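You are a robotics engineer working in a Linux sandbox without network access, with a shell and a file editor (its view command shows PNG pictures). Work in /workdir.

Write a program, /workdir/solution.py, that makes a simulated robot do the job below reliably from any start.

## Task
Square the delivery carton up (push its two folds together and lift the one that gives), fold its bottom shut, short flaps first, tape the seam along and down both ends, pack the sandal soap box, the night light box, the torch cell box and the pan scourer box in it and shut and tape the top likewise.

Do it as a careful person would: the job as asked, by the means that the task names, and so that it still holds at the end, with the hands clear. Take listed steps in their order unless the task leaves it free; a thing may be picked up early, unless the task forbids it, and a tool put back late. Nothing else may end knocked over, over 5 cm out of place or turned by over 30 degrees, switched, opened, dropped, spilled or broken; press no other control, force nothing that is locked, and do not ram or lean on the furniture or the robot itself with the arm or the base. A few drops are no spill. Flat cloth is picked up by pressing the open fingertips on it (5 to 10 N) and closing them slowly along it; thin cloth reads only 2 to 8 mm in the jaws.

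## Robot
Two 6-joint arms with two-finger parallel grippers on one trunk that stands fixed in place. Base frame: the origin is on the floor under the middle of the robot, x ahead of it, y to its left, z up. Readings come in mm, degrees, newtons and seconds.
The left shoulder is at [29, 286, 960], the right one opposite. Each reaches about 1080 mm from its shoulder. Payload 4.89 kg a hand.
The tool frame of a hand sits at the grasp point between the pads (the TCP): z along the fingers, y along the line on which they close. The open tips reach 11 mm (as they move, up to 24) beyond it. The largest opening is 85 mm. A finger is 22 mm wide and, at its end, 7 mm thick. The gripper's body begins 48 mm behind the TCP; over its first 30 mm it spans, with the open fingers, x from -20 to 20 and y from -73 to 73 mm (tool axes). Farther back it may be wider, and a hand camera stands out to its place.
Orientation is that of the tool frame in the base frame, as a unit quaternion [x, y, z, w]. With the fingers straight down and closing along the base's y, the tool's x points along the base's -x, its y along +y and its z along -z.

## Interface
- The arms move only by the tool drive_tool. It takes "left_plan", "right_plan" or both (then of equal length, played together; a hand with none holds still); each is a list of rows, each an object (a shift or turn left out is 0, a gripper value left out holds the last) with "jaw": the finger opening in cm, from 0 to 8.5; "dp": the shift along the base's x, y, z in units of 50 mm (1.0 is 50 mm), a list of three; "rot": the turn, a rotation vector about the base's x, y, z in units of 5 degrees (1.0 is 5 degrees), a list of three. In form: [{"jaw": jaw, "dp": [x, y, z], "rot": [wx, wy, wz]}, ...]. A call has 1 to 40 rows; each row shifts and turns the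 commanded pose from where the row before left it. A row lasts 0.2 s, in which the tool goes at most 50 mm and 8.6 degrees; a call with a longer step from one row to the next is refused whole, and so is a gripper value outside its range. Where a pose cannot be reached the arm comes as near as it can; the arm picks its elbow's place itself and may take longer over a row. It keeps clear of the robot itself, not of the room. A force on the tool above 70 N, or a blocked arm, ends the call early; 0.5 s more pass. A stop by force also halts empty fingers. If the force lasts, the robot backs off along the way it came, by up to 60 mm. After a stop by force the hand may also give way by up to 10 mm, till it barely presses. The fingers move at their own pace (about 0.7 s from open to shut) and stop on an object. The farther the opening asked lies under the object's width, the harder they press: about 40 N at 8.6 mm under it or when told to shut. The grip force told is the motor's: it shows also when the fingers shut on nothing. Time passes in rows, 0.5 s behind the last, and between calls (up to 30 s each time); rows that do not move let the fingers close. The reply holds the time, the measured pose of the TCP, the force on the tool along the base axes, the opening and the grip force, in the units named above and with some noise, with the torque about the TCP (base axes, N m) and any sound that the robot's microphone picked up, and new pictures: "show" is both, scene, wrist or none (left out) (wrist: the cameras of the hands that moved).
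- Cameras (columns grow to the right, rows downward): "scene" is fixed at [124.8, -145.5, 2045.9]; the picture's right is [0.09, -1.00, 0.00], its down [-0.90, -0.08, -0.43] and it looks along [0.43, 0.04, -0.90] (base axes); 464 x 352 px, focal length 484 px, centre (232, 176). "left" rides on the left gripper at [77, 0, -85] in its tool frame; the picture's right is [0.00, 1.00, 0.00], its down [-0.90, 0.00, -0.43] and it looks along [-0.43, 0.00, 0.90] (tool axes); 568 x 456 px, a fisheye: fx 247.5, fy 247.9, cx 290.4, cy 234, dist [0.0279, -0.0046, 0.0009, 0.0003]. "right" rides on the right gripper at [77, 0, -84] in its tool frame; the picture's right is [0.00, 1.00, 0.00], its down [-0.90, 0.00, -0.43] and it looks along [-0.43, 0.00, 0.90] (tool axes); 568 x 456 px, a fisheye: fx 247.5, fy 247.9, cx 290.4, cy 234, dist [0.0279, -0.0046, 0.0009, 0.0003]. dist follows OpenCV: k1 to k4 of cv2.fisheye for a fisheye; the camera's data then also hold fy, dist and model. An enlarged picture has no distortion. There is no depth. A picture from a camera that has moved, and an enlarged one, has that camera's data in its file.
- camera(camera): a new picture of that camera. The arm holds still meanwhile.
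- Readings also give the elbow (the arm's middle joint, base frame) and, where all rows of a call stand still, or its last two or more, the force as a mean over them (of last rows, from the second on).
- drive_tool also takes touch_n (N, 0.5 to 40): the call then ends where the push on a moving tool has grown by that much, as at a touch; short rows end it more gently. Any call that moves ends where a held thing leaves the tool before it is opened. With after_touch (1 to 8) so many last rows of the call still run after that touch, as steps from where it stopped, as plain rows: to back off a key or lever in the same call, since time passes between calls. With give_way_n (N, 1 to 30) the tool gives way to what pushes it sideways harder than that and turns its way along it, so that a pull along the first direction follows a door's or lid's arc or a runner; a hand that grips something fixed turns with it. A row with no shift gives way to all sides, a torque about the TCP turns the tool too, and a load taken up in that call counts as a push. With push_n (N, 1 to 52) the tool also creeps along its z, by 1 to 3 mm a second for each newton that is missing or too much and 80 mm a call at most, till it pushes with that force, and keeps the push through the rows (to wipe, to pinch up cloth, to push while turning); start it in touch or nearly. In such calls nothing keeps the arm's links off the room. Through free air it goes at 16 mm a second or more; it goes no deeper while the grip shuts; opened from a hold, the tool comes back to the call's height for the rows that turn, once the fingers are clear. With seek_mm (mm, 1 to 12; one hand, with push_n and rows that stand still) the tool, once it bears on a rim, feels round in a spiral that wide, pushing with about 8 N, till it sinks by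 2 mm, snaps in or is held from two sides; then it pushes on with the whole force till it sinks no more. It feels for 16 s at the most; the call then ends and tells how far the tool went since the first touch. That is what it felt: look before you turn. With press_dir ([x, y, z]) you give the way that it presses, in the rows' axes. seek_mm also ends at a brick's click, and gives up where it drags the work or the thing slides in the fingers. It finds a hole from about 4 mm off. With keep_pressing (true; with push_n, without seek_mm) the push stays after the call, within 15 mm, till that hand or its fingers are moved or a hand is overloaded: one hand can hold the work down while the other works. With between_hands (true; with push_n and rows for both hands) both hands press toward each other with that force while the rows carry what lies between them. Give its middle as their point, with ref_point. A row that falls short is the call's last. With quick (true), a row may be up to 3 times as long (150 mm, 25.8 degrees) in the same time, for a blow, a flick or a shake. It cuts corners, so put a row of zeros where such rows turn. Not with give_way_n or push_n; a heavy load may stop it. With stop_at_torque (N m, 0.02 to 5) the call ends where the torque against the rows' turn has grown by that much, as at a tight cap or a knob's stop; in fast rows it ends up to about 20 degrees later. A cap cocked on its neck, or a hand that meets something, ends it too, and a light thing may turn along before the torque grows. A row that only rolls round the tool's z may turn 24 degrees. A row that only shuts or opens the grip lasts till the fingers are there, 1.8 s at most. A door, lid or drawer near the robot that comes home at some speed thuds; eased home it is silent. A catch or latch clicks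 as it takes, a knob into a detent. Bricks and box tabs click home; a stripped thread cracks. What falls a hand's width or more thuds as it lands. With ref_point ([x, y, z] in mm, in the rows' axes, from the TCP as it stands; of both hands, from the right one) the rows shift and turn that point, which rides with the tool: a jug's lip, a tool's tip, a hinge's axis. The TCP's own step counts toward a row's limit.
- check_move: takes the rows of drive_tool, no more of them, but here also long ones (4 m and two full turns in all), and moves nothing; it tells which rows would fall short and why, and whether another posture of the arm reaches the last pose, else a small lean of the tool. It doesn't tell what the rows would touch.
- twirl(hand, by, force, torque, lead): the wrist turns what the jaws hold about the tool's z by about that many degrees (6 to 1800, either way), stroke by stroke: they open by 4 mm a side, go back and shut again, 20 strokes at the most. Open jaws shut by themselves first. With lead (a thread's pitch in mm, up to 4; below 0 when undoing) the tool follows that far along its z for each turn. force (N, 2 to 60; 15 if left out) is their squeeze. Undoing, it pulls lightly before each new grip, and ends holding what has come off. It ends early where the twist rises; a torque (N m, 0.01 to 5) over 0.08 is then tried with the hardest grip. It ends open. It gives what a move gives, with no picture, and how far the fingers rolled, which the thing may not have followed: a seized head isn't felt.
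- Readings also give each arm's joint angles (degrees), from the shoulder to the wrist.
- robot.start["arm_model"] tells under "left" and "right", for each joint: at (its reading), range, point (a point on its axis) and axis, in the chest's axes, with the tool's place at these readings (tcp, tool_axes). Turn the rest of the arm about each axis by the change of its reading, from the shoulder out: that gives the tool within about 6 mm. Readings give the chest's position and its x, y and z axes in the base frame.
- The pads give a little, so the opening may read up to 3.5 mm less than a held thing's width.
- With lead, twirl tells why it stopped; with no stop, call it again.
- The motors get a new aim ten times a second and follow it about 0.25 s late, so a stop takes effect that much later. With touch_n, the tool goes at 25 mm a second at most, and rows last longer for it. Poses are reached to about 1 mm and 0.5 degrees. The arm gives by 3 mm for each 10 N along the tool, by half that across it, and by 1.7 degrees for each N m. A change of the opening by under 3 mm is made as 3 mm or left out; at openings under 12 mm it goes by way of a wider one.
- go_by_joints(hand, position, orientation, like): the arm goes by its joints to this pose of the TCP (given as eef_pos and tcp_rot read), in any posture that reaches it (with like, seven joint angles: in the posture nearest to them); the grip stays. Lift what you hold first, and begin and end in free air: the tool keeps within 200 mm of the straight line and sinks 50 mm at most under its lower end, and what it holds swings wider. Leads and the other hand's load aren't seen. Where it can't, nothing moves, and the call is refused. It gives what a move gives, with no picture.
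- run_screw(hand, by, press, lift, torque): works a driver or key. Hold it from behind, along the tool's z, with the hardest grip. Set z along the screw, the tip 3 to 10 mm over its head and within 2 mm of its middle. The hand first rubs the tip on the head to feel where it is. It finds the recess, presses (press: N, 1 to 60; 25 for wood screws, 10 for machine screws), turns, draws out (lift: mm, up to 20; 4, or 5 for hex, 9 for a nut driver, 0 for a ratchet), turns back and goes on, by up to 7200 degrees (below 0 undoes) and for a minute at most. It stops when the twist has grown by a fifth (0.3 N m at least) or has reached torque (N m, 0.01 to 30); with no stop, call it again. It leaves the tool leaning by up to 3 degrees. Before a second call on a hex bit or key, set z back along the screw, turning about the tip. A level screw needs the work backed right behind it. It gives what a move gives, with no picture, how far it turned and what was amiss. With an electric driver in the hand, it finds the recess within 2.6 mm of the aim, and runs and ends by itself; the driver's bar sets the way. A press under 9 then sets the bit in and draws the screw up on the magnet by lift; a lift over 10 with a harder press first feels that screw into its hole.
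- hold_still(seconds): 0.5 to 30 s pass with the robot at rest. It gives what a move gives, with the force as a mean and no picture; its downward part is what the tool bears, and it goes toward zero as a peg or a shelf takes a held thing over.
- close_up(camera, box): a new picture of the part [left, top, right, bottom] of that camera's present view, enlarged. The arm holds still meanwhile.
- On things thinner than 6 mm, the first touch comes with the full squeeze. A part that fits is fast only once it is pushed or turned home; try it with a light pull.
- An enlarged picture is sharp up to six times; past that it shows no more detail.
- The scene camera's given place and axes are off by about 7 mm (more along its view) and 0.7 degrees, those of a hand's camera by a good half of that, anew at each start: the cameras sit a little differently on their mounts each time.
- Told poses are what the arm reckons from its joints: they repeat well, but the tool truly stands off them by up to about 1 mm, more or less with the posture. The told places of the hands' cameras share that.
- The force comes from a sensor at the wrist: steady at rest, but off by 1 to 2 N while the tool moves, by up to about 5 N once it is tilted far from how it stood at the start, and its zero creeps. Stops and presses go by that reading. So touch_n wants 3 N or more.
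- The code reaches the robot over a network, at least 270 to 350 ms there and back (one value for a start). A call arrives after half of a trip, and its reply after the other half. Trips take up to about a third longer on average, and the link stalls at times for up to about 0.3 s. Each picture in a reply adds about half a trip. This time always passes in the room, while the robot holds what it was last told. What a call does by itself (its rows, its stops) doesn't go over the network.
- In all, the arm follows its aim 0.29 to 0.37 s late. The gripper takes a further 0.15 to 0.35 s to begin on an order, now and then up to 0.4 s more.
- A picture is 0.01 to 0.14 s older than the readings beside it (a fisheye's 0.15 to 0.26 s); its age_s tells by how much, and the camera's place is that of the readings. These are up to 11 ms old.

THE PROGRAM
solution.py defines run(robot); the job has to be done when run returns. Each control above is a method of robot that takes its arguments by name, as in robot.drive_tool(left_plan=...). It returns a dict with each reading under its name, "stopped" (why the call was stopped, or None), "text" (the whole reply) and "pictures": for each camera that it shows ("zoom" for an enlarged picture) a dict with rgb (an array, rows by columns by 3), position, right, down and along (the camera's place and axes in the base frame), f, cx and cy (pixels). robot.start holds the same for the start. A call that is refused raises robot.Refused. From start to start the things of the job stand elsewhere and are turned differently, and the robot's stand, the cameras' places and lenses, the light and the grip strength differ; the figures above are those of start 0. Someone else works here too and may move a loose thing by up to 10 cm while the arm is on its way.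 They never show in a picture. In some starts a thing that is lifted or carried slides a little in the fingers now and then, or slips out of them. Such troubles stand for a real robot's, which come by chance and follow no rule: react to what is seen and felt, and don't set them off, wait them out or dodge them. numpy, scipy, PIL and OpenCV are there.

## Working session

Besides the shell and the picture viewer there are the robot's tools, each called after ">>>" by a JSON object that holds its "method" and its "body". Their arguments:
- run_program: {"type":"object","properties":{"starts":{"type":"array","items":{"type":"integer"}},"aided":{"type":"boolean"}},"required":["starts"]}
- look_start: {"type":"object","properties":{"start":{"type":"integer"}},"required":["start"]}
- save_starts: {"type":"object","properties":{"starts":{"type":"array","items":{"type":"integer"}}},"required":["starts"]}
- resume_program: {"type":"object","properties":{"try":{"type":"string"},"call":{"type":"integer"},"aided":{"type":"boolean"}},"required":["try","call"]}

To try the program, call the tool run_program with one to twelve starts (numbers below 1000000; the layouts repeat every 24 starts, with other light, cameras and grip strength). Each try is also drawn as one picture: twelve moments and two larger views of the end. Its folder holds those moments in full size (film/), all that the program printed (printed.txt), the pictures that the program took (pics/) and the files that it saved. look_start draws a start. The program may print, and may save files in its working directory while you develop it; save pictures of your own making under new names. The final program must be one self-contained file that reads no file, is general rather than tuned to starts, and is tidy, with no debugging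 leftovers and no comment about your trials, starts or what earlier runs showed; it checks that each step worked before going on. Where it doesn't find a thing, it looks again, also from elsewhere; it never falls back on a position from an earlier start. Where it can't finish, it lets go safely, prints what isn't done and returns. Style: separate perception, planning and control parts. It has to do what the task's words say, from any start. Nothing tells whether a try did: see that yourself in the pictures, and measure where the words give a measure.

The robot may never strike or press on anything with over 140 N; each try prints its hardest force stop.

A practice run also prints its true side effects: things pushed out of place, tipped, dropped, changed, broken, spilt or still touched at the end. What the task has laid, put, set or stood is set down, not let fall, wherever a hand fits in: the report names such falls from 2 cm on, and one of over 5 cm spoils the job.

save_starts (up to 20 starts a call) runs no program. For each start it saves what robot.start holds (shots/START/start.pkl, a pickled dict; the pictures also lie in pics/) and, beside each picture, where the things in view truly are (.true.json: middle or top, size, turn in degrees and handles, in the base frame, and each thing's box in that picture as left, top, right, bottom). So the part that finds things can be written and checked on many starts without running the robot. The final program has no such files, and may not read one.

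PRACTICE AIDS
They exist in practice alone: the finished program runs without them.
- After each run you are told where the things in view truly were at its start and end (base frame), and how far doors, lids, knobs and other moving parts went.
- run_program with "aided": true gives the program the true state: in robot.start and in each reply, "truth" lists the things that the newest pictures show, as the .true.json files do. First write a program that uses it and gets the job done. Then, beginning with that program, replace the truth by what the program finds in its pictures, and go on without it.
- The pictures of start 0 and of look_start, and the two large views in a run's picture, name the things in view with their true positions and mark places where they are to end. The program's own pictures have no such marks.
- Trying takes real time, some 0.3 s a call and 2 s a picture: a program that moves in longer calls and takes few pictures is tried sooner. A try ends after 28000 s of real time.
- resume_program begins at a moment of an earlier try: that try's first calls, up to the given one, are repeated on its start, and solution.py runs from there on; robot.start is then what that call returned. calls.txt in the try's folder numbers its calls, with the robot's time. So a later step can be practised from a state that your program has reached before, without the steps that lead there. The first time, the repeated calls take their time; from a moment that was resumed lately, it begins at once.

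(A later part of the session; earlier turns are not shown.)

```bash
cd /workdir && for d in runs/070_start*; do echo "=== $d"; cat $d/printed.txt | head -30; done
```

```text
=== runs/070_start118
Could not drop 0: what the right hand held has slipped out
Could not drop 0: there is no room to work on the tape gun
Could not drop 0: there is no room to work on the tape gun
Could not drop 0: there is no room to work on the tape gun
Could not drop 0: FORCED hand-back failure
Not done: drop 0; drop 1; drop 2
=== runs/070_start135
Could not drop 0: what the right hand held has slipped out
Could not drop 1: what the right hand held has slipped out
Could not drop 2: what the right hand held has slipped out
The carton is packed and taped.
=== runs/070_start139
Could not drop 0: what the right hand held has slipped out
Could not drop 1: there is no room to work on the tape gun
Could not drop 1: what the right hand held has slipped out
Could not drop 1: the tape gun is out of reach
Could not drop 1: the tape gun is out of reach
Could not drop 1: the tape gun is out of reach
Not done: drop 1; drop 2
=== runs/070_start24
Could not drop 0: what the right hand held has slipped out
Could not drop 0: FORCED hand-back failure
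Could not drop 0: what the left hand held has slipped out
Could not drop 0: the tape gun is out of reach
Could not drop 0: the tape gun is out of reach
Could not drop 0: the tape gun is out of reach
Not done: drop 0; drop 1; drop 2
=== runs/070_start30
Could not drop 0: what the right hand held has slipped out
Could not drop 0: the tape gun has slipped out
Could not drop 0: FORCED hand-back failure
Could not drop 0: the tape gun has slipped out
Could not drop 0: the tape gun has fallen out of sight
Could not drop 0: the tape gun has fallen out of sight
Could not drop 0: the tape gun has fallen out of sight
Not done: drop 0; drop 1; drop 2
=== runs/070_start31
Could not drop 0: what the right hand held has slipped out
Could not drop 1: what the right hand held has slipped out
Could not drop 2: what the right hand held has slipped out
Could not drop 2: the tape gun does not lie as it should yet
The carton is packed and taped.
=== runs/070_start38
Could not drop 0: what the right hand held has slipped out
Could not drop 1: what the right hand held has slipped out
Could not drop 2: what the right hand held has slipped out
The carton is packed and taped.
=== runs/070_start5010
Could not drop 0: what the right hand held has slipped out
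Could not drop 0: FORCED hand-back failure
Could not drop 1: what the right hand held has slipped out
Could not drop 2: what the right hand held has slipped out
The carton is packed and taped.
=== runs/070_start51
Could not drop 0: what the right hand held has slipped out
Could not drop 1: what the right hand held has slipped out
Could not drop 2: what the right hand held has slipped out
Could not drop 2: what the right hand held has slipped out
Could not drop 2: the left hand cannot take the tape gun over
The carton is packed and taped.
=== runs/070_start91
Could not drop 0: what the right hand held has slipped out
Could not drop 0: the tape gun is out of reach
Could not drop 0: the tape gun is out of reach
Could not drop 0: the tape gun is out of reach
Could not drop 0: the tape gun is out of reach
Not done: drop 0; drop 1; drop 2
=== runs/070_start92
Could not drop 0: what the right hand held has slipped out
Could not drop 1: what the right hand held has slipped out
Could not drop 1: FORCED hand-back failure
Could not drop 1: the tape gun has slipped out
Could not drop 1: the tape gun has fallen out of sight
Could not drop 1: the tape gun has fallen out of sight
Could not drop 1: the tape gun has fallen out of sight
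Not done: drop 1; drop 2
=== runs/070_start93
Could not drop 0: what the right hand held has slipped out
Could not drop 1: what the right hand held has slipped out
Could not drop 2: what the right hand held has slipped out
The carton is packed and taped.
```

```bash
cd /workdir && sed -n 1,420p src/70_job.py
```

```text
# ======================================================================================
# The job
# ======================================================================================
SURVEY = [{"left": (560, 120, 1150, 180), "right": (560, -440, 1150, 180)},
          {"left": (580, 0, 1090, 90), "right": (580, -340, 1090, 270)},
          {"left": (580, 0, 1090, 250), "right": (580, -360, 1090, 110)}]
WORK_YAWS = np.arange(-100, -19, 10)
Hold = namedtuple("Hold", "thing grip")
TRIES = 4


class NoPlace(Failed):
    """A thing cannot be brought to any place that suits what is to be done."""


class Worker:
    """Looking, travelling and approaching: what all steps of the job have in common."""

    def __init__(self, robot):
        self.arms, self.scene = Arms(robot), Scene()
        self.cameras = {name: Camera() for name in (*HANDS, "scene")}
        self.held, self.fallen = {}, None
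        self.reserved = {}  # places that are kept free for the gun
        self.failures = 0  # of the step in hand

    @property
    def wanted_room(self):
        return 6 + 8 * self.failures

    def space(self, handled=None):
        kept = [] if handled is self.scene.gun else self.reserved.values()
        return Space(self.scene, handled,
                     [apply(planar(place, self.scene.height), solid) for place in kept for solid in GUN_BULK])

    def look(self, cameras):
        return [View(self.arms.picture(name), self.cameras[name]) for name in cameras]

    def glance_round(self, thing, views):
        """Whether views of a thing show that one of its neighbours has been moved."""
        scene, in_hand = self.scene, [hold.thing for hold in self.held.values()]
        return scene.glance([other for other in (scene.gun, scene.tray, *scene.boxes)
                             if other.place is not None and other not in (thing, *in_hand)], views)

    def take(self, hand, thing, grip):
        self.held[hand] = Hold(thing, grip)
        self.arms.carrying.add(hand)

    def check_hold(self, hand):
        if not self.arms.grips(hand):
            raise Slipped(f"the {self.held[hand].thing.name} has slipped out")

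    def forget_hold(self, hand):
        del self.held[hand]
        self.arms.carrying.discard(hand)

    def release(self, hand, jaw):
        self.forget_hold(hand)
        self.arms.set_jaws(**{hand: jaw})

    def note_fall(self):
        """What has left the fingers lies somewhere under the hand now."""
        self.arms.wait(1)
        for hand, (thing, grip) in list(self.held.items()):
            if not self.arms.grips(hand):
                self.forget_hold(hand)
                self.fallen, thing.place = thing, place_of(self.arms.measured(hand) @ np.linalg.inv(grip))

    def travel(self, goals, jaws=None, keep=()):
        """Bring hands through free air to their goals. A hand with none goes to rest, unless it is to `keep` still."""
        arms = self.arms
        goals = {**REST, **{hand: arms.aim[hand] for hand in keep}, **goals}
        jaws = {hand: jaw for hand, jaw in (jaws or {}).items() if hand not in self.held}
        widest = {hand: max(jaws.get(hand, 0), min(arms.width(hand), 85)) for hand in HANDS}
        loads = {hand: load_of(hold.thing.balls, hold.grip) for hand, hold in self.held.items()}
        way = Space(self.scene, absent=[hold.thing for hold in self.held.values()]).route(arms.aim, goals, widest, loads, keep)
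        arms.jaw.update(jaws)
        arms.glide(way, (36 if self.held else 48) / (1 + self.failures / 2))
        arms.forget_aims([hand for hand in HANDS if hand not in keep])

    def survey_views(self, offset=0 * Z):
        """Pictures of the whole table, from above all that stands on it."""
        arms, views = self.arms, []
        for stations in SURVEY:
            goals = {hand: pose_of(station[:3] + offset, heading(station[3]), -Z) for hand, station in stations.items()}
            if self.scene.table.place is None:
                arms.glide(overhead_way(arms.aim, goals), 48)
            else:
                self.travel(goals, dict(left=85, right=85))
            views += self.look(HANDS)
        return views

    def view_from(self, distance, **lookouts):
        """Pictures taken by hands, each of its own point and from one of its azimuths."""
        space, goals = self.space(), {}
        for hand, (target, azimuths) in lookouts.items():
            plan, margin = space.best(lookout_options(hand, target, distance, azimuths), np.eye(4), self.arms.aim)
            if margin > 5:
                goals[hand] = plan.phases["hover"][hand][0]
                space.idle[hand] = arm_body(hand, goals[hand], 85)
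        self.travel(goals, dict(left=85, right=85))
        return self.look(goals)

    def inspect(self, thing):
        """Find a thing anew, from farther and farther off. Returns how far it has moved."""
        scene, views = self.scene, []
        hands = HANDS if thing is scene.carton else ["right" if thing is scene.gun else "left"]
        hands = [hand for hand in hands if hand not in self.held]
        target = apply(scene.pose(thing), np.vstack(thing.solids())).mean(0)
        for distance, azimuths in ((330, (135, 110, 160, 80)), (430, (80, 110, 50, 160))):
            views += self.view_from(distance, **{hand: (target, -SIDES[hand] * np.array(azimuths)) for hand in hands})
            if len(views) > (thing is scene.carton):
                shifted = scene.follow(thing, views)
                if shifted is not None:
                    self.glance_round(thing, views)
                    return shifted
        if not scene.discover(thing, self.survey_views()):
            raise Failed(f"the {thing.name} is not to be seen")
        return math.inf

    def seek_fallen(self):
        """Find what has fallen, looking first from the side on which the carton does not hide it."""
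        scene, thing, views = self.scene, self.fallen, []
        if thing is scene.gun:
            overview = self.survey_views()
            scene.spot_gun(overview)
            scene.follow(scene.carton, overview)
        spot = scene.pose(thing)[:3, 3]
        away = math.degrees(math.atan2(*(thing.place - scene.carton.place)[1::-1]))
        for distance, bearings in ((380, (60, 85, 30, 110)), (480, (110, 80, 140, 170))):
            sides = away + np.outer((1, -1), bearings) * np.sign(cosd(away))
            views += self.view_from(distance, left=(spot, sides[0]), right=(spot, sides[1]))
            found = len(views) > 1 and scene.rediscover(thing, views)
            if found:
                break
        if thing in scene.boxes and scene.over_carton(thing):
            thing.place = None
        elif not found and not scene.rediscover(thing, self.survey_views()):
            raise Failed(f"the {thing.name} has fallen out of sight")
        self.fallen = None

    def choose(self, thing, options, least=-6):
        """The best of the options; where the step keeps going wrong, a different one."""
        plan, margin = self.space(thing).best(options, self.scene.pose(thing), self.arms.aim, 10 * max(self.failures - 1, 0))
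        if margin < least:
            raise Failed(f"there is no room to work on the {thing.name}")
        return plan

    def approach(self, thing, options):
        """Hover over a thing and make sure that it is still there. `options` makes the manoeuvres to choose from."""
        trusted = False
        for _ in range(5):
            plan = self.choose(thing, options())
            self.travel({hand: poses[0] for hand, poses in plan.phases["hover"].items()}, plan.jaws)
            views = self.look(plan.phases["hover"])
            shifted = 0 if trusted else self.scene.confirm(thing, views)
            if shifted is None:
                trusted = self.inspect(thing) < UNMOVED
            elif shifted <= UNMOVED and not self.glance_round(thing, views):
                again = self.choose(thing, options())
                if all(rows_between(poses[0], self.arms.aim[hand], 25) < 1 for hand, poses in again.phases["hover"].items()):
                    return again
                return plan
        raise Failed(f"the {thing.name} does not keep still")

    def find_place(self, thing, places, solids, wishes, gap, way_there, least=0):
        """The best place for a thing to which one of the manoeuvres `way_there(target)` can bring it.

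        A wish is a list of steps that are to be done there, with `least` room; a later wish is a humbler one.
        """
        space, pose = self.space(thing), self.scene.pose(thing)
        for steps in wishes:
            enough, passable = (3 - self.failures, -2 * self.failures) if steps is wishes[-1] else (SCANT, 5)
            for place, margin in itertools.islice(space.ranked_places(places, solids, steps, gap), 60):
                target = self.scene.way_to(thing, place)
                if margin > max(least, enough) and space.best(way_there(target), pose)[1] > passable:
                    return place
        raise NoPlace(f"there is no place to work on the {thing.name}")

    def back_off(self):
        """Raise the hands clear of whatever they were at, as far as the shelf lets them."""
        arms = self.arms
        arms.forget_aims()
        if self.scene.table.place is None:
            return
        overhead = Space(self.scene, absent=[thing for thing in self.scene.things() if thing is not self.scene.table])
        for height in (20, 40, 60):
            lifts = {}
            for (hand, aim), way in itertools.product(arms.aim.items(), (Z, Z - X)):
                if aim[2, 3] < 1150 and overhead.margin(arm_body(hand, shift(height * way) @ aim, 85), touching=True) > 0:
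                    lifts.setdefault(hand, height * way)
            if lifts:
                with contextlib.suppress(Failed):
                    arms.nudge(15, touch=30, **lifts)


class Job(Worker):
    def __init__(self, robot):
        super().__init__(robot)
        self.troubles = (Failed, ValueError, robot.Refused)
        self.middle = LYING  # the height of the middle of the carton's walls
        self.bend = 0  # how many times the short flaps have been bent on this end of the carton
        self.strip_laid = False  # and not looked at yet
        self.gun_home = None  # where the gun belongs while it is parked elsewhere

    @property
    def rim(self):
        return self.middle + HALF_WALL

    def steps(self):
        def shutting(end):
            return [(f"fold the {end} shut", self.shut_flaps), (f"tape the {end}", self.tape_seam)]

        return [("find the things", self.find_things), ("make the tape gun ready", self.ready_gun),
                ("square the carton up", self.square_up), ("stand the carton up", self.stand_up), *shutting("bottom"),
                ("lay the carton on its side", self.lay_down), ("set the carton on its bottom", self.set_upright),
                ("open the top", self.splay_flaps),
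                *[(f"pack the {box.name}", functools.partial(self.pack, box)) for box in self.scene.boxes],
                *shutting("top"), ("put the tape gun back", self.return_gun), ("clear the hands", lambda: self.travel({}))]

    # ---- finding ----
    def find_things(self):
        scene, views = self.scene, []
        drawn_in = {hand: X * min(0, 560 - aim[0, 3]) for hand, aim in self.arms.aim.items()}  # from under the shelf
        self.arms.move({hand: moved(aim[None], drawn_in[hand], drawn_in[hand] + Z * (1150 - aim[2, 3]))
                        for hand, aim in self.arms.aim.items()}, 30)
        for offset in (0 * Z, -80 * Y + 60 * Z, -90 * X + 90 * Y):
            scene.table.place = None
            views += self.survey_views(offset)
            views += self.look(["scene"])
            missing = scene.survey(views)
            if not missing:
                break
        else:
            raise Failed("not to be seen: " + ", ".join(thing.name for thing in missing))
        on_table = scene.room_on_table(apply(scene.pose(scene.carton), FEELING_SPOTS)) > 40
        plan = self.choose(scene.carton, feeling_options(FEELING_SPOTS[on_table]))
        (hand, ready), = plan.phases["ready"].items()
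        self.travel({hand: plan.phases["hover"][hand][0]}, plan.jaws)
        self.arms.move({hand: ready}, 20, settle=2)
        if not self.arms.nudge(2, touch=4, **{hand: -45 * Z}):
            raise Failed("the table is not where it seemed to be")
        self.arms.wait(0.5)
        scene.correct_height(self.arms.measured(hand)[2, 3] - tip_length(60), views)
        self.arms.move(plan.phases["hover"])

    # ---- squaring ----
    def make_room(self):
        """Slide the flat carton to where it can be squared and then lifted, if it does not lie there already."""
        arms, scene, carton = self.arms, self.scene, self.scene.carton
        squaring_step, lifting_steps = [squaring_options(FLAT)], carrying_steps(LYING, shift(25 * X), LYING, 0)

        def room(steps):
            return self.space(carton).room_for(steps, scene.pose(carton))

        def options(target):
            return self.space(carton).paired(dragging_steps(target), scene.pose(carton))

        gun_aside = False
        for _ in range(5):
            wishes = [steps for steps in (squaring_step + lifting_steps, squaring_step) if room(steps) <= self.wanted_room]
            if not wishes:
                return
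            places = places_near(carton.place, 180, 20, np.arange(-130, -29, 10), FLAT_MIDDLE)
            try:
                place = self.find_place(carton, places, carton.solids(), wishes, 10, options, room(wishes[-1]) + 5)
            except NoPlace:
                if room(squaring_step) > 0 or gun_aside:
                    return
                self.park_gun(100)
                gun_aside = True
                continue
            plan = self.approach(carton, lambda: options(scene.way_to(carton, place)))
            unloaded = {hand: arms.force(hand) for hand in HANDS}
            arms.move({hand: poses[:1] for hand, poses in plan.phases["press"].items()})
            arms.move(plan.phases["press"], 3, settle=2)
            sunk = {hand: arms.press_down(hand, 7, unloaded[hand]) for hand in HANDS}
            arms.move({hand: shift(-sunk[hand] * Z) @ poses for hand, poses in plan.phases["drag"].items()}, 7)
            arms.move(plan.phases["leave"])
            carton.place = place
            self.inspect(carton)
        raise Failed("the flat carton does not slide")

    def square_up(self):
        arms, carton = self.arms, self.scene.carton
        if len(carton.form):
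            self.inspect(carton)
        angle = carton.form[0] if len(carton.form) else FLAT
        if angle < STILL_FLAT:
            self.make_room()
        plan = self.approach(carton, lambda: squaring_options(angle))
        if arms.move(plan.phases["ready"], 12, touch=15):
            raise Failed("a hand met something beside the carton")
        carton.become([("card", tube_shape)], [90], [20], others=[[FLAT], [30], [60]])
        unloaded = arms.force("right")
        arms.move(plan.phases["squeeze"], 4)
        if arms.move(plan.phases["lift"], 6, touch=30):
            raise Failed("neither fold gives")
        if (arms.force("right") - unloaded)[2] < 1.5:
            arms.move({hand: poses[::-1] for hand, poses in plan.phases["lift"].items()}, 10)
            raise Failed("the fingers do not hold the lifted fold down")
        arms.move(plan.phases["let go"], 15)
        arms.move(plan.phases["bend"], 7)
        arms.wait(20)
        arms.move(plan.phases["leave"], 12)
        corner = np.linalg.inv(self.scene.pose(carton)) @ plan.phases["lift"]["left"][-1] @ [-11, 0, tip_length(60), 1]
        carton.place = carton.place + (corner[0] + 117) * heading(carton.place[2])
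        self.inspect(carton)
        if not 85 < carton.form[0] < 99:
            raise Failed("the carton does not stay square")

    # ---- turning the carton ----
    def bring(self, steps, later=()):
        """Move the carton, if need be, to where these steps can be done, and if possible the later ones too."""
        carton = self.scene.carton
        room = self.space(carton).room_for(steps, self.scene.pose(carton))
        if room < self.wanted_room:
            with contextlib.suppress(NoPlace):
                self.carry(0, self.middle, carton.solids(), [[*later, *steps], steps][not later:], room + 5)
                self.inspect(carton)

    def turn_carton(self, turns, middle, solids, wishes):
        """Give the carton a quarter turn that leaves its walls' middle at the height `middle`, unless that is done."""
        if self.middle == middle:
            return
        with contextlib.suppress(NoPlace):  # a fallen gun that cannot be reached yet may be once the carton is turned
            self.fetch_gun()
        try:
            self.carry(turns, middle, solids, wishes)
        except NoPlace:
            self.bring(carrying_steps(self.middle, np.eye(4), middle, turns))
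            self.carry(turns, middle, solids, wishes)

    def carry(self, turns, middle, solids, wishes, least=0, aside=0):
        """Clamp the carton between the hands, turn it and set it down at the best place for what follows.

        Of equally good places, that is the nearest to where it stands, shifted by `aside`.
        """
        arms, scene, carton = self.arms, self.scene, self.scene.carton

        def options(target):
            return self.space(carton).paired(carrying_steps(self.middle, target, middle, turns), scene.pose(carton))

        places = places_near(carton.place + aside, 250, 25, WORK_YAWS)
        wishes = [steps + landing_steps(middle, turns) for steps in wishes]
        place = self.find_place(carton, places, solids, wishes, 25, options, least)
        plan = self.approach(carton, lambda: options(scene.way_to(carton, place)))

        def squeeze():
            return (arms.force("right") - arms.force("left") - unloaded) @ unit(difference(*arms.aim.values())[0]) / 2

        if arms.move({hand: poses[:1] for hand, poses in plan.phases["near"].items()}, touch=12, settle=2):
            raise Failed("a hand met something beside the carton")
        unloaded = arms.force("right") - arms.force("left")
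        arms.move(plan.phases["near"], 6)
        arms.move(plan.phases["squeeze"], 2, settle=2)
        if squeeze() < 8:
            arms.move({hand: poses[::-1] for hand, poses in plan.phases["near"].items()}, 8)
            raise Failed("the hands have no hold on the carton")
        for half in (slice(7), slice(7, None)):
            arms.move({hand: poses[half] for hand, poses in plan.phases["carry"].items()}, 14)
            if squeeze() < 4:
                raise Failed("the carton has slipped from the hands")
            carton.place, carton.views, self.middle = place, [], middle  # past halfway, it would land like that if it fell
        arms.move(plan.phases["lower"], 8)
        arms.move(plan.phases["release"], 5)
        arms.move(plan.phases["leave"])

    def stand_up(self):
        folding, taping = folding_steps(RIM_ON_FLAPS), taping_steps(RIM_ON_FLAPS)
        self.turn_carton(1, ON_FLAPS, standing_shape(RIM_ON_FLAPS, 0, 0, 0, 0), [taping + folding, folding, []])
        self.expect_flaps(0, 0)

    def lay_down(self):
        self.turn_carton(-1, LYING, lying_shape(1), [carrying_steps(LYING, np.eye(4), ON_BOTTOM, -1), []])
        self.scene.carton.become([("card", lying_shape(1))])
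        self.inspect(self.scene.carton)

    def set_upright(self):
        if self.gun_home is not None:
            self.reserved["home"] = self.gun_home
        packing = [splaying_options(RIM_ON_BOTTOM)] + self.packing_steps(self.scene.boxes) + folding_steps(RIM_ON_BOTTOM)
        self.turn_carton(-1, ON_BOTTOM, standing_shape(RIM_ON_BOTTOM, 0, 0, -25, -25),
                         [taping_steps(RIM_ON_BOTTOM) + packing, packing, []])
        self.bend = 0
        self.expect_flaps(0, 0)

    # ---- the flaps ----
    def assume_flaps(self, short, long):
        shape = functools.partial(standing_shape, self.rim)
        self.scene.carton.become([("card", shape)], [short, short, long, long], [4, 4, 8, 8])

    def expect_flaps(self, short, long):
        """Look at the standing carton, whose flaps should be near these angles. Returns the long flaps' angles."""
        self.assume_flaps(short, long)
        self.inspect(self.scene.carton)
        return self.scene.carton.form[2:]

    def splay_flaps(self):
        self.bring([splaying_options(self.rim)], self.packing_steps(self.scene.boxes))
        plan = self.approach(self.scene.carton, lambda: splaying_options(self.rim))
        if self.arms.move(plan.phases["ready"], 15, touch=12) or self.arms.move(plan.phases["bend"], 6, touch=20):
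            raise Failed("the long flaps do not give")
        self.arms.wait(4)
        self.arms.move(plan.phases["leave"], 20)
        if self.expect_flaps(0, -24).max() > -12:
            raise Failed("the long flaps have sprung back")

    def shut_flaps(self):
        arms, carton = self.arms, self.scene.carton
        self.bring(folding_steps(self.rim), taping_steps(self.rim))
        long = carton.form[2:].mean()
        plan = self.approach(carton, lambda: short_folding_options(self.rim, min(153 + 3 * self.bend, 160)))
        self.bend += 1
        if arms.move(plan.phases["ready"], 15, touch=12) or arms.move(plan.phases["fold"], 8, touch=25):
            raise Failed("the short flaps do not give")
        arms.move(plan.phases["bend"], 5, touch=16)
        arms.wait(min(12 * self.bend, 30))
        arms.move(plan.phases["leave"], 20)
        self.expect_flaps(90, long)
```

```bash
cd /workdir && cat dev/tail.py; cat dev/drops3.py dev/drops4.py
```

```text
# ---------------- DEV TAIL ----------------
import json, time, traceback, pickle
np.set_printoptions(precision=1, suppress=True, linewidth=220)
RESUME = None
STOP_AFTER = None
_print = print
_log = None
def log(*a):
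    global _log
    if _log is None: _log = open('log.txt', 'w')
    _log.write(' '.join(str(x) for x in a) + '\n'); _log.flush()
def print(*a):
    log('PRINT', *a); _print(*[str(x)[:160] for x in a])
class Proxy:
    def __init__(s, r):
        s.r, s.start, s.Refused, s.n, s.t, s.truth = r, r.start, r.Refused, (RESUME or {}).get('call', 0), 0, {}
    def __getattr__(s, name):
        def call(**kw):
            st = [f.name for f in traceback.extract_stack()[:-1]]
            where = [f for f in traceback.extract_stack()[:-1] if f.name not in ('move', '_drive', 'nudge', 'glide', 'picture', 'look', '<listcomp>', 'set_jaws', 'wait', 'roll', 'press_down')][-1]
            try: rep = getattr(s.r, name)(**kw)
            except s.Refused as e:
                log('  REFUSED', name, e); raise
            s.n += 1
            for t in rep.get('truth') or []: s.truth[t['name']] = t
            if name in ('camera', 'close_up'):
                log(f'  {s.n} cam {kw["camera"]}'); return rep
            s.t = rep['time_s']
            hands = [h for h in HANDS if f'{h}_plan' in kw] or HANDS
            n = len(kw.get('left_plan') or kw.get('right_plan') or [])
            heard = re.findall(r'heard:.*', rep['text']) + re.findall(r'.*leant.*', rep['text'])
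            log(f'  {s.n} t{s.t:.0f} {where.name}:{where.lineno} r{n}', *[f"{h[0].upper()}{np.array(rep[h + '_eef_pos'])} F{np.array(rep[h + '_ft_force'])} w{rep[h + '_width']:.0f}/{rep[h + '_finger_force']:.0f}" for h in hands], *heard, (rep['stopped'] or '')[:70], *re.findall(r'out of reach.*', rep['text']))
            if heard or rep['stopped']: open('texts.txt', 'a').write(f'--- {s.n} {[k for k in rep if not k.startswith(HANDS)]}\n{rep["text"]}\n')
            return rep
        return call
TN = {'carton': 'delivery carton', 'tape gun': 'red tape gun', 'tray': 'picking tray', 'leaflet': 'carton leaflet'}
def _truth(name):
    t = ROBOT.truth.get(TN.get(name, name))
    if t is None: return ''
    return 'TRUE %s' % np.array([*(t['handles'][0] if name == 'tape gun' else t.get('centre', t.get('top'))), t['yaw']])
def _wrap(cls, name, after):
    old = getattr(cls, name)
    def new(self, *a, **k):
        r = old(self, *a, **k); after(self, r, *a); return r
    setattr(cls, name, new)
_wrap(Scene, '_locate', lambda s, r, th, v: log(f'    locate {th.name} {r[0].values} share {r[0].share:.2f} moved {r[1]:.1f} spread {r[0].spread}', _truth(th.name)))
_wrap(Scene, 'confirm', lambda s, r, th, v: log(f'    confirm {r} {th.place} {th.form}'))
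_wrap(Scene, 'discover', lambda s, r, th, *a: log(f'    discover {th.name} {r} {th.place}', _truth(th.name)))
_wrap(Scene, 'correct_height', lambda s, r, *a: log(f'    height {s.height:.1f}', *[f'\n      {t.name} {t.place} {_truth(t.name)}' for t in s.things()]))
_wrap(Worker, 'find_place', lambda s, r, th, *a: log(f'    place for {th.name} {r}'))
_wrap(Roller, '_drive', lambda s, r, leg, *a: log(f'      roller at {leg[0][-1]} lean {leg[2][-1, 0]:.0f} want {leg[3][-1, 0]} felt {r[0]:.1f} offset {s.offset}'))
_gih = gun_in_hand
def gun_in_hand(views, tool, grip, looks):
    g = _gih(views, tool, grip, looks)
    log('    in hand gun', None if g is None else difference(grip, g))
    if len(views) > 1: pickle.dump(([(v.data, v.camera.mount, v.camera.table_hue) for v in views], tool, grip), open(f'hand{ROBOT.n}.pkl', 'wb'))
    t = ROBOT.truth.get('red tape gun')
    if t and g is not None: log('      handle seen', (tool @ np.linalg.inv(g) @ [0, 0, GUN_HEIGHT, 1])[:3], 'true', t['handles'][0])
    return g
_wrap(Scene, 'rediscover', lambda s, r, th, *a: log(f'    rediscover {th.name} {r} {th.place}', th.roll, getattr(th, 'goods', ''), _truth(th.name)))
_wrap(Scene, 'glance', lambda s, r, things, *a: r and log('    GLANCE', *[f'{t.name} {t.place} {_truth(t.name)}' for t in things]))
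def _kind(c):
    sh = c.parts[0][1]
    return 'tube' if sh is tube_shape else 'standing' if callable(sh) else 'flat' if len(sh) == 8 else 'lying'
def _state(job):
    sc = job.scene; L = lambda v: None if v is None else np.asarray(v).tolist()
    return dict(order=2, call=ROBOT.n, height=sc.height, table=L(sc.table.place), kind=_kind(sc.carton),
                things=[[L(t.place), L(t.form), L(t.play)] for t in (sc.carton, sc.gun, sc.tray, sc.leaflet, *sc.boxes)],
                cams={k: [L(c.mount), L(c.table_hue)] for k, c in job.cameras.items()}, jaw=job.arms.jaw, aim={h: L(a) for h, a in job.arms.aim.items()},
                reserved={k: L(v) for k, v in job.reserved.items()}, home=L(job.gun_home),
                attrs={k: v for k, v in vars(job).items() if isinstance(v, (int, float, str, bool))})
def _table(t):
    if len(t) == 3: return np.array(t)
    P, half = map(np.array, t)
    if half[0] > half[1]: P, half = P @ turn(-90 * Z), half[::-1]
    return place_of(P @ shift((min(half[0], 700 - half[0]) - 350) * X))
def _restore(job, S):
    sc = job.scene; sc.height = S['height']; sc.table.place = _table(S['table']); vars(job).update(S['attrs'])
    sc.carton.parts = [('card', {'tube': tube_shape, 'standing': functools.partial(standing_shape, job.rim), 'flat': tube_shape(FLAT), 'lying': lying_shape(1)}[S['kind']])]
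    if 'order' not in S: S['things'][5:7] = S['things'][6:4:-1]
    for t, (p, f, pl) in zip((sc.carton, sc.gun, sc.tray, sc.leaflet, *sc.boxes), S['things']):
        t.place, t.form, t.play = None if p is None else np.array(p), np.array(f), np.array(pl)
    for k, (m, h) in S['cams'].items(): job.cameras[k].mount, job.cameras[k].table_hue = np.array(m), np.array(h)
    job.gun_home = None if S.get('home') is None else np.array(S['home'])
    job.arms.jaw.update(S['jaw']); job.reserved = {k: np.array(v) for k, v in S['reserved'].items()}
class Done(Exception): pass
_steps = Job.steps
def _dev_steps(job):
    states, out = {}, []
    if RESUME: _restore(job, RESUME)
    def wrapped(k, name, step):
        def go():
            states.setdefault(k, _state(job)); json.dump(states, open('state.json', 'w'))
            if STOP_AFTER is not None and k > STOP_AFTER: raise Done
            log(f'== {k} {name} (call {ROBOT.n}, t {ROBOT.t:.0f})')
            step()
        return go
    return [(n, wrapped(k, n, s)) for k, (n, s) in enumerate(_steps(job))][RESUME['step'] if RESUME else 0:]
Job.steps = _dev_steps
_run = run
def run(robot):
    global ROBOT
    ROBOT = Proxy(robot)
    try: _run(ROBOT)
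    except Done: log('STOPPED')
    except Exception: log(traceback.format_exc()); _print('CRASH', traceback.format_exc()[-300:])
# fault injection: several drops of the gun in travel, each followed by its recovery
DROP = {'at': None}
_drv = Arms._drive
def _drive(self, rows, touch):
    if DROP['at'] is not None and 'right' in rows and 'right' in self.carrying:
        n = len(rows['right'])
        if DROP['at'] >= n: DROP['at'] -= n
        else:
            r = DROP['at']; DROP['at'] = None; w = self.width('right') + 8
            part = {h: p[:r + 4] for h, p in rows.items()}
            part['right'] = [dict(row, jaw=w / 10) if k >= r else row for k, row in enumerate(part['right'])]
            _drv(self, part, None); log('    INJECTED DROP', r, n)
            for j in (w, 0): self.reply = self.robot.drive_tool(right_plan=[{'jaw': j / 10}] * 2)
            self.forget_aims()
            return f'stopped in row {r + 1} (right hand): the held thing left the tool'
    return _drv(self, rows, touch)
Arms._drive = _drive
_steps0 = _steps
def _steps(job):
    rnd = np.random.default_rng(int(abs(sum(ROBOT.start['chest position']) + job.arms.aim['left'][0, 3]) * 1000) + 1)
    def dropping():
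        done = []
        def step():
            job.ready_gun()
            if done: return
            job.bring(taping_steps(job.rim)); job.travel({}); job.pick_gun()
            plan = job.choose(job.scene.carton, tape_start_options(job.rim, job.held['right'].grip))
            done.append(1); back = rnd.random() < 0.3
            if not back: DROP['at'] = int(rnd.integers(8, 36))
            job.travel({h: p[0] for h, p in plan.phases['hover'].items()}, plan.jaws)
            DROP['at'] = int(rnd.integers(8, 30))
            job.put_gun()
        return step
    S = _steps0(job)
    return S[:5] + [(f'drop {k}', dropping()) for k in range(DROPS)] + S[5:6]
DROPS = 3
# on top of drops3: no taping; in some runs the first hand-back is made to fail
_steps1 = _steps
def _steps(job):
    FORCE.extend([1] * (int(abs(job.arms.aim['right'][0, 3]) * 10) % 3 == 0))
    return _steps1(job)[:-1]
FORCE = []
_ho = Job.hand_over
def _hand_over(self, reach, giver, frame):
    if giver == 'left' and FORCE:
        FORCE.clear(); raise Failed('FORCED hand-back failure')
    return _ho(self, reach, giver, frame)
Job.hand_over = _hand_over
```

```bash
cd /workdir && sed -n 420,823p src/70_job.py
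```

```text
        plan = self.approach(carton, lambda: long_folding_options(self.rim))
        if arms.move(plan.phases["ready"], 15, touch=12) or arms.move(plan.phases["begin"], 8, touch=18):
            arms.move({hand: poses[::-1] for hand, poses in plan.phases["ready"].items()}, 15)
            raise Failed("the short flaps are in the long ones' way")
        arms.move(plan.phases["fold"], 6, touch=25)
        arms.wait(8)
        arms.move(plan.phases["leave"], 20)
        if self.expect_flaps(90, 53).min() < 35:
            raise Failed("the long flaps have sprung back")

    # ---- the tape gun ----
    def close_on_handle(self, hand):
        """Returns whether the fingers have it; if not, they open again."""
        self.arms.shut_evenly(hand)
        if 15 < self.arms.width(hand) < self.scene.gun.handle_width + 4:
            return True
        self.arms.set_jaws(**{hand: 50})
        return False

    def grip_gun(self, options):
        arms, gun = self.arms, self.scene.gun
        plan = self.approach(gun, options)
        if arms.move(plan.phases["reach"], 12, touch=12):
            raise Failed("the fingers met something by the tape gun")
        if not self.close_on_handle("right"):
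            raise Failed("the fingers missed the tape gun's handle")
        self.take("right", gun, np.linalg.inv(self.scene.pose(gun)) @ arms.aim["right"])
        self.reserved.setdefault("rest", gun.place)
        return plan

    def pick_gun(self):
        plan = self.grip_gun(lambda: GUN_PICKING)
        self.arms.move(plan.phases["lift"], 15, settle=2)
        self.check_gun()

    def see_gun(self):
        """See how the gun sits in the fingers now. Returns its grip, or None."""
        self.check_hold("right")
        grip = gun_in_hand(self.look(["right"]), self.arms.measured("right"), self.held["right"].grip, GUN_LOOKS[:1])
        if grip is not None:
            self.take("right", self.scene.gun, grip)
        return grip

    def check_gun(self):
        if self.see_gun() is None:
            raise Failed("the tape gun sits askew in the fingers")
        return self.held["right"].grip

    def put_gun(self):
        """Lay the gun down where it was taken from."""
        arms, gun, place = self.arms, self.scene.gun, self.reserved["rest"]
        frame = planar(place, self.scene.height)
        self.travel(dict(right=shift(110 * Z) @ frame @ self.held["right"].grip))
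        lies_well = self.see_gun() is not None and not gun.roll
        down = frame @ self.held["right"].grip
        arms.move(dict(right=moved(down[None], 110 * Z, 25 * Z)), 20, settle=2)
        arms.move(dict(right=moved(down[None], -4 * Z)), 2.5, touch=4)
        gun.place, gun.views = np.array(place), []
        if lies_well:
            del self.reserved["rest"]
        else:
            self.fallen = gun
        self.release("right", 50)
        arms.nudge(20, right=90 * Z - 25 * heading(place[2]))

    def fetch_gun(self):
        """Bring a gun that has fallen back to where it lay, the right way up."""
        scene, gun = self.scene, self.scene.gun
        rest = self.reserved.setdefault("rest", gun.place)
        if rows_between(np.eye(4), scene.way_to(gun, rest), 30) < 1 and not gun.roll:
            del self.reserved["rest"]
            return
        fit_for_rest = [grip for grip in FETCHING_GRIPS
                        if self.room_at_gun(gun_handling_options([grip]), rest) > 0] or [TAPING_GRIP]

        def options():
            if gun.roll in (0, ON_NOSE):
                return gun_handling_options(fit_for_rest, gun.lying)
            return gun_fetching_options(gun, shift(-5 * min(self.failures, 1) * X) @ FETCHING_GRIPS)

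        for tries in range(5):
            if self.room_at_gun(options(), gun.place) >= 3:
                break
            self.get_at_gun(options(), may_move_carton=tries == 0)
        self.arms.move(self.grip_gun(options).phases["lift"], 8, settle=2)
        if self.arms.width("right") < gun.handle_width - 6:
            raise Slipped("the tape gun has rolled in the fingers")
        grip = np.linalg.inv(gun.lying) @ self.held["right"].grip
        if gun.roll == ON_NOSE:
            gun.lie(0)
            self.take("right", gun, grip)
        elif gun.roll:
            self.spin_gun(grip, fit_for_rest)
        self.put_back()
        if self.fallen:
            raise Slipped("the tape gun does not lie as it should yet")

    def get_at_gun(self, lifting, may_move_carton):
        """Slide the fallen gun to where it can be lifted; failing that, move the carton off it or rake it nearer."""
        carton, gun = self.scene.carton, self.scene.gun
        with contextlib.suppress(NoPlace):
            return self.free_gun(lifting, 15)
        apart = (carton.place - self.scene.pose(gun)[:3] @ [100, 0, 0, 1]) * (X + Y)
        if may_move_carton and np.linalg.norm(apart) < 280:
            with contextlib.suppress(NoPlace):
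                self.carry(0, self.middle, carton.solids(), [[]], aside=380 * unit(apart) - apart)
                self.inspect(carton)
                return self.inspect(gun)
        return self.rake_gun()

    def rake_gun(self):
        arms, scene, gun = self.arms, self.scene, self.scene.gun

        def options():
            frame = scene.pose(gun)
            toward = np.linalg.inv(frame) @ REST["right"][:, 3]
            return [option for option in gun_raking_options(gun, math.degrees(math.atan2(toward[1], toward[0])))
                    if scene.room_on_table(apply(frame, option.swept)).min() > 30]

        if self.space(gun).room_for([options()], scene.pose(gun)) < 0:
            raise NoPlace("the tape gun is out of reach")
        plan = self.approach(gun, options)
        self.fallen, unloaded = gun, arms.force("right")
        if arms.move(plan.phases["lower"], 10, touch=6):
            arms.press_down("right", 10, unloaded)
        arms.nudge(5, touch=15, right=difference(plan.phases["lower"]["right"][-1], plan.phases["rake"]["right"][-1])[0])
        arms.move(plan.phases["leave"], 15)
        self.seek_fallen()

    def spin_gun(self, grip, wanted):
        """Turn the gun, which is held at `grip`, the right way up by passing it to the left hand and back.

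        Where it cannot be taken back at one of the `wanted` grips, it is laid aside afterward.
        """
        arms, gun = self.arms, self.scene.gun
        unrolled = about_handle(gun.roll) @ grip
        for new_grips in (wanted, FETCHING_GRIPS):
            plan, margin = self.space(gun).best(gun_spinning_options(unrolled, gun.roll, new_grips), np.eye(4), arms.aim)
            if margin > -6:
                break
        else:
            raise Failed("there is no room to turn the tape gun over")
        self.travel({hand: poses[0] for hand, poses in plan.phases["hover"].items()}, plan.jaws)
        frame = arms.aim["right"] @ np.linalg.inv(unrolled)
        self.hand_over(plan.phases["reach"], "right", frame @ about_handle(gun.roll))
        arms.move(plan.phases["stand back"], 15)
        arms.move(plan.phases["spin"], 20, settle=2)
        self.hand_over(plan.phases["take"], "left", frame)
        arms.move(plan.phases["leave"], 15)
        if new_grips is not wanted:
            self.lay_aside()

    def hand_over(self, reach, giver, frame):
        """The giver holds the gun so that it is seen to lie in `frame`, and the other hand takes it."""
        arms, gun, (taker,) = self.arms, self.scene.gun, reach
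        waiting = {taker: arms.aim[taker][None]}
        for _ in range(3):
            self.check_hold(giver)
            grip = gun_in_hand(self.look(HANDS), arms.measured(giver), np.linalg.inv(frame) @ arms.aim[giver], ROLLED_GUN_LOOKS)
            if grip is not None:
                arms.move({giver: (frame @ grip)[None]}, 8)
            if not arms.move(reach, 5, touch=8, settle=2) and self.close_on_handle(taker):
                self.release(giver, 50)
                gun.lie(0)
                return self.take(taker, gun, np.linalg.inv(frame) @ reach[taker][-1])
            arms.move(waiting, 10, settle=2)
        raise Failed(f"the {taker} hand cannot take the tape gun over")

    def slide_gun(self, place):
        gun = self.scene.gun
        plan = self.grip_gun(lambda: gun_sliding_options(gun, self.scene.way_to(gun, place)))
        if self.arms.move(plan.phases["slide"], 5, touch=15):
            raise Failed("the tape gun does not slide")
        gun.place, gun.views = np.array(place), []
        self.release("right", 50)
        self.arms.move(plan.phases["leave"], 20)

    def free_gun(self, lifting, gap):
        """Slide the gun to where there is room for one of the `lifting` options and it lies `gap` clear of everything."""
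        gun = self.scene.gun
        places = places_near(gun.place, 240, 20, gun.place[2] + np.arange(-45, 46, 15))
        sliding = functools.partial(gun_sliding_options, gun)
        self.slide_gun(self.find_place(gun, places, gun.solids(), [[lifting]], gap, sliding))

    def park_gun(self, gap):
        self.free_gun(GUN_PICKING, gap)
        former = self.reserved.pop("rest")
        if self.gun_home is None:
            self.gun_home = former

    def room_at_gun(self, options, place):
        return self.space(self.scene.gun).room_for([options], planar(place, self.scene.height))

    def ready_gun(self):
        self.fetch_gun()
        if self.room_at_gun(GUN_PICKING, self.scene.gun.place) < 3:
            with contextlib.suppress(NoPlace):
                self.park_gun(35)

    def return_gun(self):
        self.fetch_gun()
        if self.gun_home is not None:
            self.slide_gun(self.gun_home)
            self.reserved.clear()
            self.gun_home = None

    # ---- taping ----
    def tape_seam(self):
        if not self.strip_laid:
            self.ready_gun()
            self.bring(taping_steps(self.rim))
            unloaded_at_end = self.read_force_at_last_lean() - GUN_WEIGHT * Z
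            self.pick_gun()
            self.strip_laid = self.lay_tape(unloaded_at_end) or self.failures > 0
            self.put_gun()
        if not self.strip_laid:
            raise Failed("the tape may not stick all along")
        bare = self.untaped_stretches()
        self.strip_laid = False
        if bare:
            raise Failed("the tape is missing on " + " and ".join(bare))

    def untaped_stretches(self):
        carton = self.scene.carton
        ends = apply(self.scene.pose(carton), grid((-HALF_LENGTH, HALF_LENGTH), [0], [self.rim]))
        azimuths = carton.place[2] + np.array([0, -20, 20, -40, 40])
        views = self.view_from(290, left=(ends[0], azimuths + 180), right=(ends[1], azimuths))
        if self.scene.follow(carton, views) is None:
            self.inspect(carton)
        return untaped(views, self.scene.pose(carton), self.rim)

    def read_force_at_last_lean(self):
        """The force sensor's zero depends on how the hand is tilted."""
        over = gun_poses(roller_track(self.rim)["over"], TAPING_GRIP)[0]
        self.travel(dict(right=shift(60 * Z) @ self.scene.pose(self.scene.carton) @ over))
        self.arms.wait(0.6)
        return self.arms.force("right")

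    def hold_down(self, plan, force, unloaded):
        """Press the left fingers on the carton, unless they still do."""
        if (self.arms.force("left") - unloaded)[2] < force / 2:
            self.arms.move(plan.phases["hold"], 10, settle=2)
            self.arms.press_down("left", force, unloaded)

    def lay_tape(self, unloaded_at_end):
        """Returns whether the roller kept pressing, and the tape stayed whole, all the way."""
        arms, carton, track = self.arms, self.scene.carton, roller_track(self.rim)
        grip = self.held["right"].grip
        self.approach(carton, lambda: tape_start_options(self.rim, grip))
        grip = self.check_gun()
        plan = self.choose(carton, tape_start_options(self.rim, grip))
        frame = self.scene.pose(carton)
        self.hold_down(plan, 22, arms.force("left"))
        arms.move(plan.phases["ready"], 15, settle=4)
        roller = Roller(arms, frame, grip, (arms.force("right"), unloaded_at_end))
        arms.sounds = ""
        roller.roll(track["press"])
        forces = [roller.roll(track[leg]) for leg in ("up", "onto", "near third")]
        arms.move(plan.phases["let go"], 15)
        self.assume_flaps(90, 90)
        self.travel({}, keep=["right"])
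        forces += [roller.roll(track[leg]) for leg in ("middle third", "far third")]

        plan = self.choose(carton, tape_end_options(self.rim, grip), -15)
        self.travel(dict(left=plan.phases["hover"]["left"][0]), plan.jaws, keep=["right"])
        roller.steady = functools.partial(self.hold_down, plan, 25, arms.force("left"))
        roller.steady()
        roller.roll(track["over"], 4)
        forces.append(roller.roll(track["half down"], 4))
        whole, arms.sounds = "snap" not in arms.sounds, ""
        forces.append(roller.roll(track["down"], 4))
        for tip in CUT_TIPS:
            if "snap" not in arms.sounds:
                roller.roll(track["cut", tip], correct=False)
        arms.nudge(6, right=-25 * frame[:3, 0])
        arms.move(plan.phases["away"], 15)
        arms.move(plan.phases["let go"], 15)
        return whole and min(forces) > 4

    # ---- packing ----
    def picking_hands(self, box):
        margins = {hand: self.space(box).best(picking_options(box.goods, hand), self.scene.pose(box))[1] for hand in HANDS}
        return [hand for hand in HANDS if margins[hand] > min(5, max(margins.values()) - 3)]

    def packing_steps(self, boxes):
        placing = [placing_options(box.goods, self.picking_hands(box)) for box in boxes if box.place is not None]
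        return placing + [pushing_options(box.goods) for box in boxes if box.material is TORCH_CELLS]

    def pack(self, box):
        self.bring(self.packing_steps([box]), self.packing_steps(self.scene.boxes))
        if box.place is not None:
            self.place_box(box, self.pick_box(box))
        if box.material is TORCH_CELLS:
            self.push_box(box)
        self.inspect(self.scene.carton)

    def pick_box(self, box):
        """Returns the hand that took it."""
        arms, goods = self.arms, box.goods
        hand, = self.choose(self.scene.carton, placing_options(goods, self.picking_hands(box))).jaws
        plan = self.approach(box, lambda: picking_options(goods, hand))
        if arms.move(plan.phases["reach"], 10, touch=8):
            raise Failed(f"the fingers met something by the {box.name}")
        arms.set_jaws(**{hand: goods.size[1] - 5})
        if not arms.grips(hand):
            arms.set_jaws(**plan.jaws)
            raise Failed(f"the fingers missed the {box.name}")
        self.take(hand, box, box_grip(goods))
        arms.move(plan.phases["lift"], 15)
        return hand

    def place_box(self, box, hand):
        arms = self.arms
        plan = self.approach(self.scene.carton, lambda: placing_options(box.goods, [hand]))
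        self.check_hold(hand)
        if arms.move(plan.phases["enter"], 12, touch=6):
            raise Failed(f"the {box.name} does not go in")
        arms.move(plan.phases["lower"], 3, touch=4)
        if arms.aim[hand][2, 3] - plan.phases["lower"][hand][-1, 2, 3] > 17 and not self.failures:
            raise Failed(f"the {box.name} does not go all the way down")
        box.place = None
        self.release(hand, plan.jaws[hand])
        arms.move(plan.phases["leave"], 20)

    def push_box(self, box):
        plan = self.approach(self.scene.carton, lambda: pushing_options(box.goods))
        if not self.arms.move(plan.phases["enter"], 12, touch=6):
            self.arms.move(plan.phases["push"], 4, touch=8)
            self.arms.move(plan.phases["leave"], 20)
        elif self.failures < TRIES - 1:
            raise Failed(f"the {box.name} is not where it was put")
        else:
            self.arms.move(plan.phases["hover"], 20)

    # ---- when a step goes wrong ----
    def put_back(self):
        """Return what the hands hold to where it was taken from. The left hand does not reach the gun's place."""
        for hand, hold in list(self.held.items()):
            if hold.thing is not self.scene.gun:
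                self.set_down(hand, self.scene.pose(hold.thing) @ hold.grip)
            elif hand == "right":
                self.put_gun()
        self.lay_aside()

    def lay_aside(self):
        """Set what the hands hold down on a free part of the table; the gun, if possible, where it can be picked up again."""
        for hand, (thing, grip) in list(self.held.items()):
            space, wishes = self.space(thing), [[], [gun_handling_options(FETCHING_GRIPS)]][:1 + (thing is self.scene.gun)]
            places, found = places_near(thing.place, 900, 60, thing.place[2] + np.arange(-180, 180, 30)), []
            for laying, wish in itertools.product(laying_options(hand, thing, grip), wishes):
                ranked = space.ranked_places(places, thing.solids(), [[laying], *wish], 60 - 12 * self.failures, inset=90)
                found += [(100 * len(wish) + margin - laying.cost, place, laying) for place, margin in itertools.islice(ranked, 1)]
            if not found:
                raise Failed(f"there is no place to lay the {thing.name} down")
            _, place, laying = max(found, key=lambda entry: entry[0])
            self.set_down(hand, planar(place, self.scene.height) @ laying.phases["lower"][hand][-1])
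            self.fallen, thing.place = thing, place

    def set_down(self, hand, pose):
        """Lower a hand toward a pose until what it holds rests on something, and let go."""
        arms = self.arms
        self.travel({hand: shift(120 * Z) @ pose})
        arms.move({hand: moved([pose], -6 * Z)}, 5, touch=5)
        self.release(hand, min(arms.width(hand) + 18, 85))
        arms.nudge(20, **{hand: -70 * pose[:3, 2]})

    def attempt(self, name, step):
        """Do a step, beginning anew with empty hands where it goes wrong. Returns whether it is done."""
        self.failures = 0
        for tries in range(2 * TRIES):
            try:
                if tries:
                    self.note_fall()
                    self.back_off()
                    self.put_back()
                if self.fallen:
                    self.seek_fallen()
                step()
                return True
            except self.troubles as trouble:
                print(f"Could not {name}: {trouble}")
                self.failures += not isinstance(trouble, Slipped)
            if self.failures == TRIES:
                break
        return False

    def give_up(self, begun):
        """Leave all things set down and the hands clear, as far as that can be done."""
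        tidying = [self.put_back, self.lay_aside, self.return_gun, lambda: self.travel({})]
        for step in [self.note_fall, self.back_off] + (tidying if begun else []):
            with contextlib.suppress(*self.troubles):
                step()


def run(robot):
    job = Job(robot)
    steps = job.steps()
    for done, (name, step) in enumerate(steps):
        if not job.attempt(name, step):
            job.give_up(begun=done > 0)
            print("Not done:", "; ".join(name for name, _ in steps[done:]))
            return
    print("The carton is packed and taped.")
```

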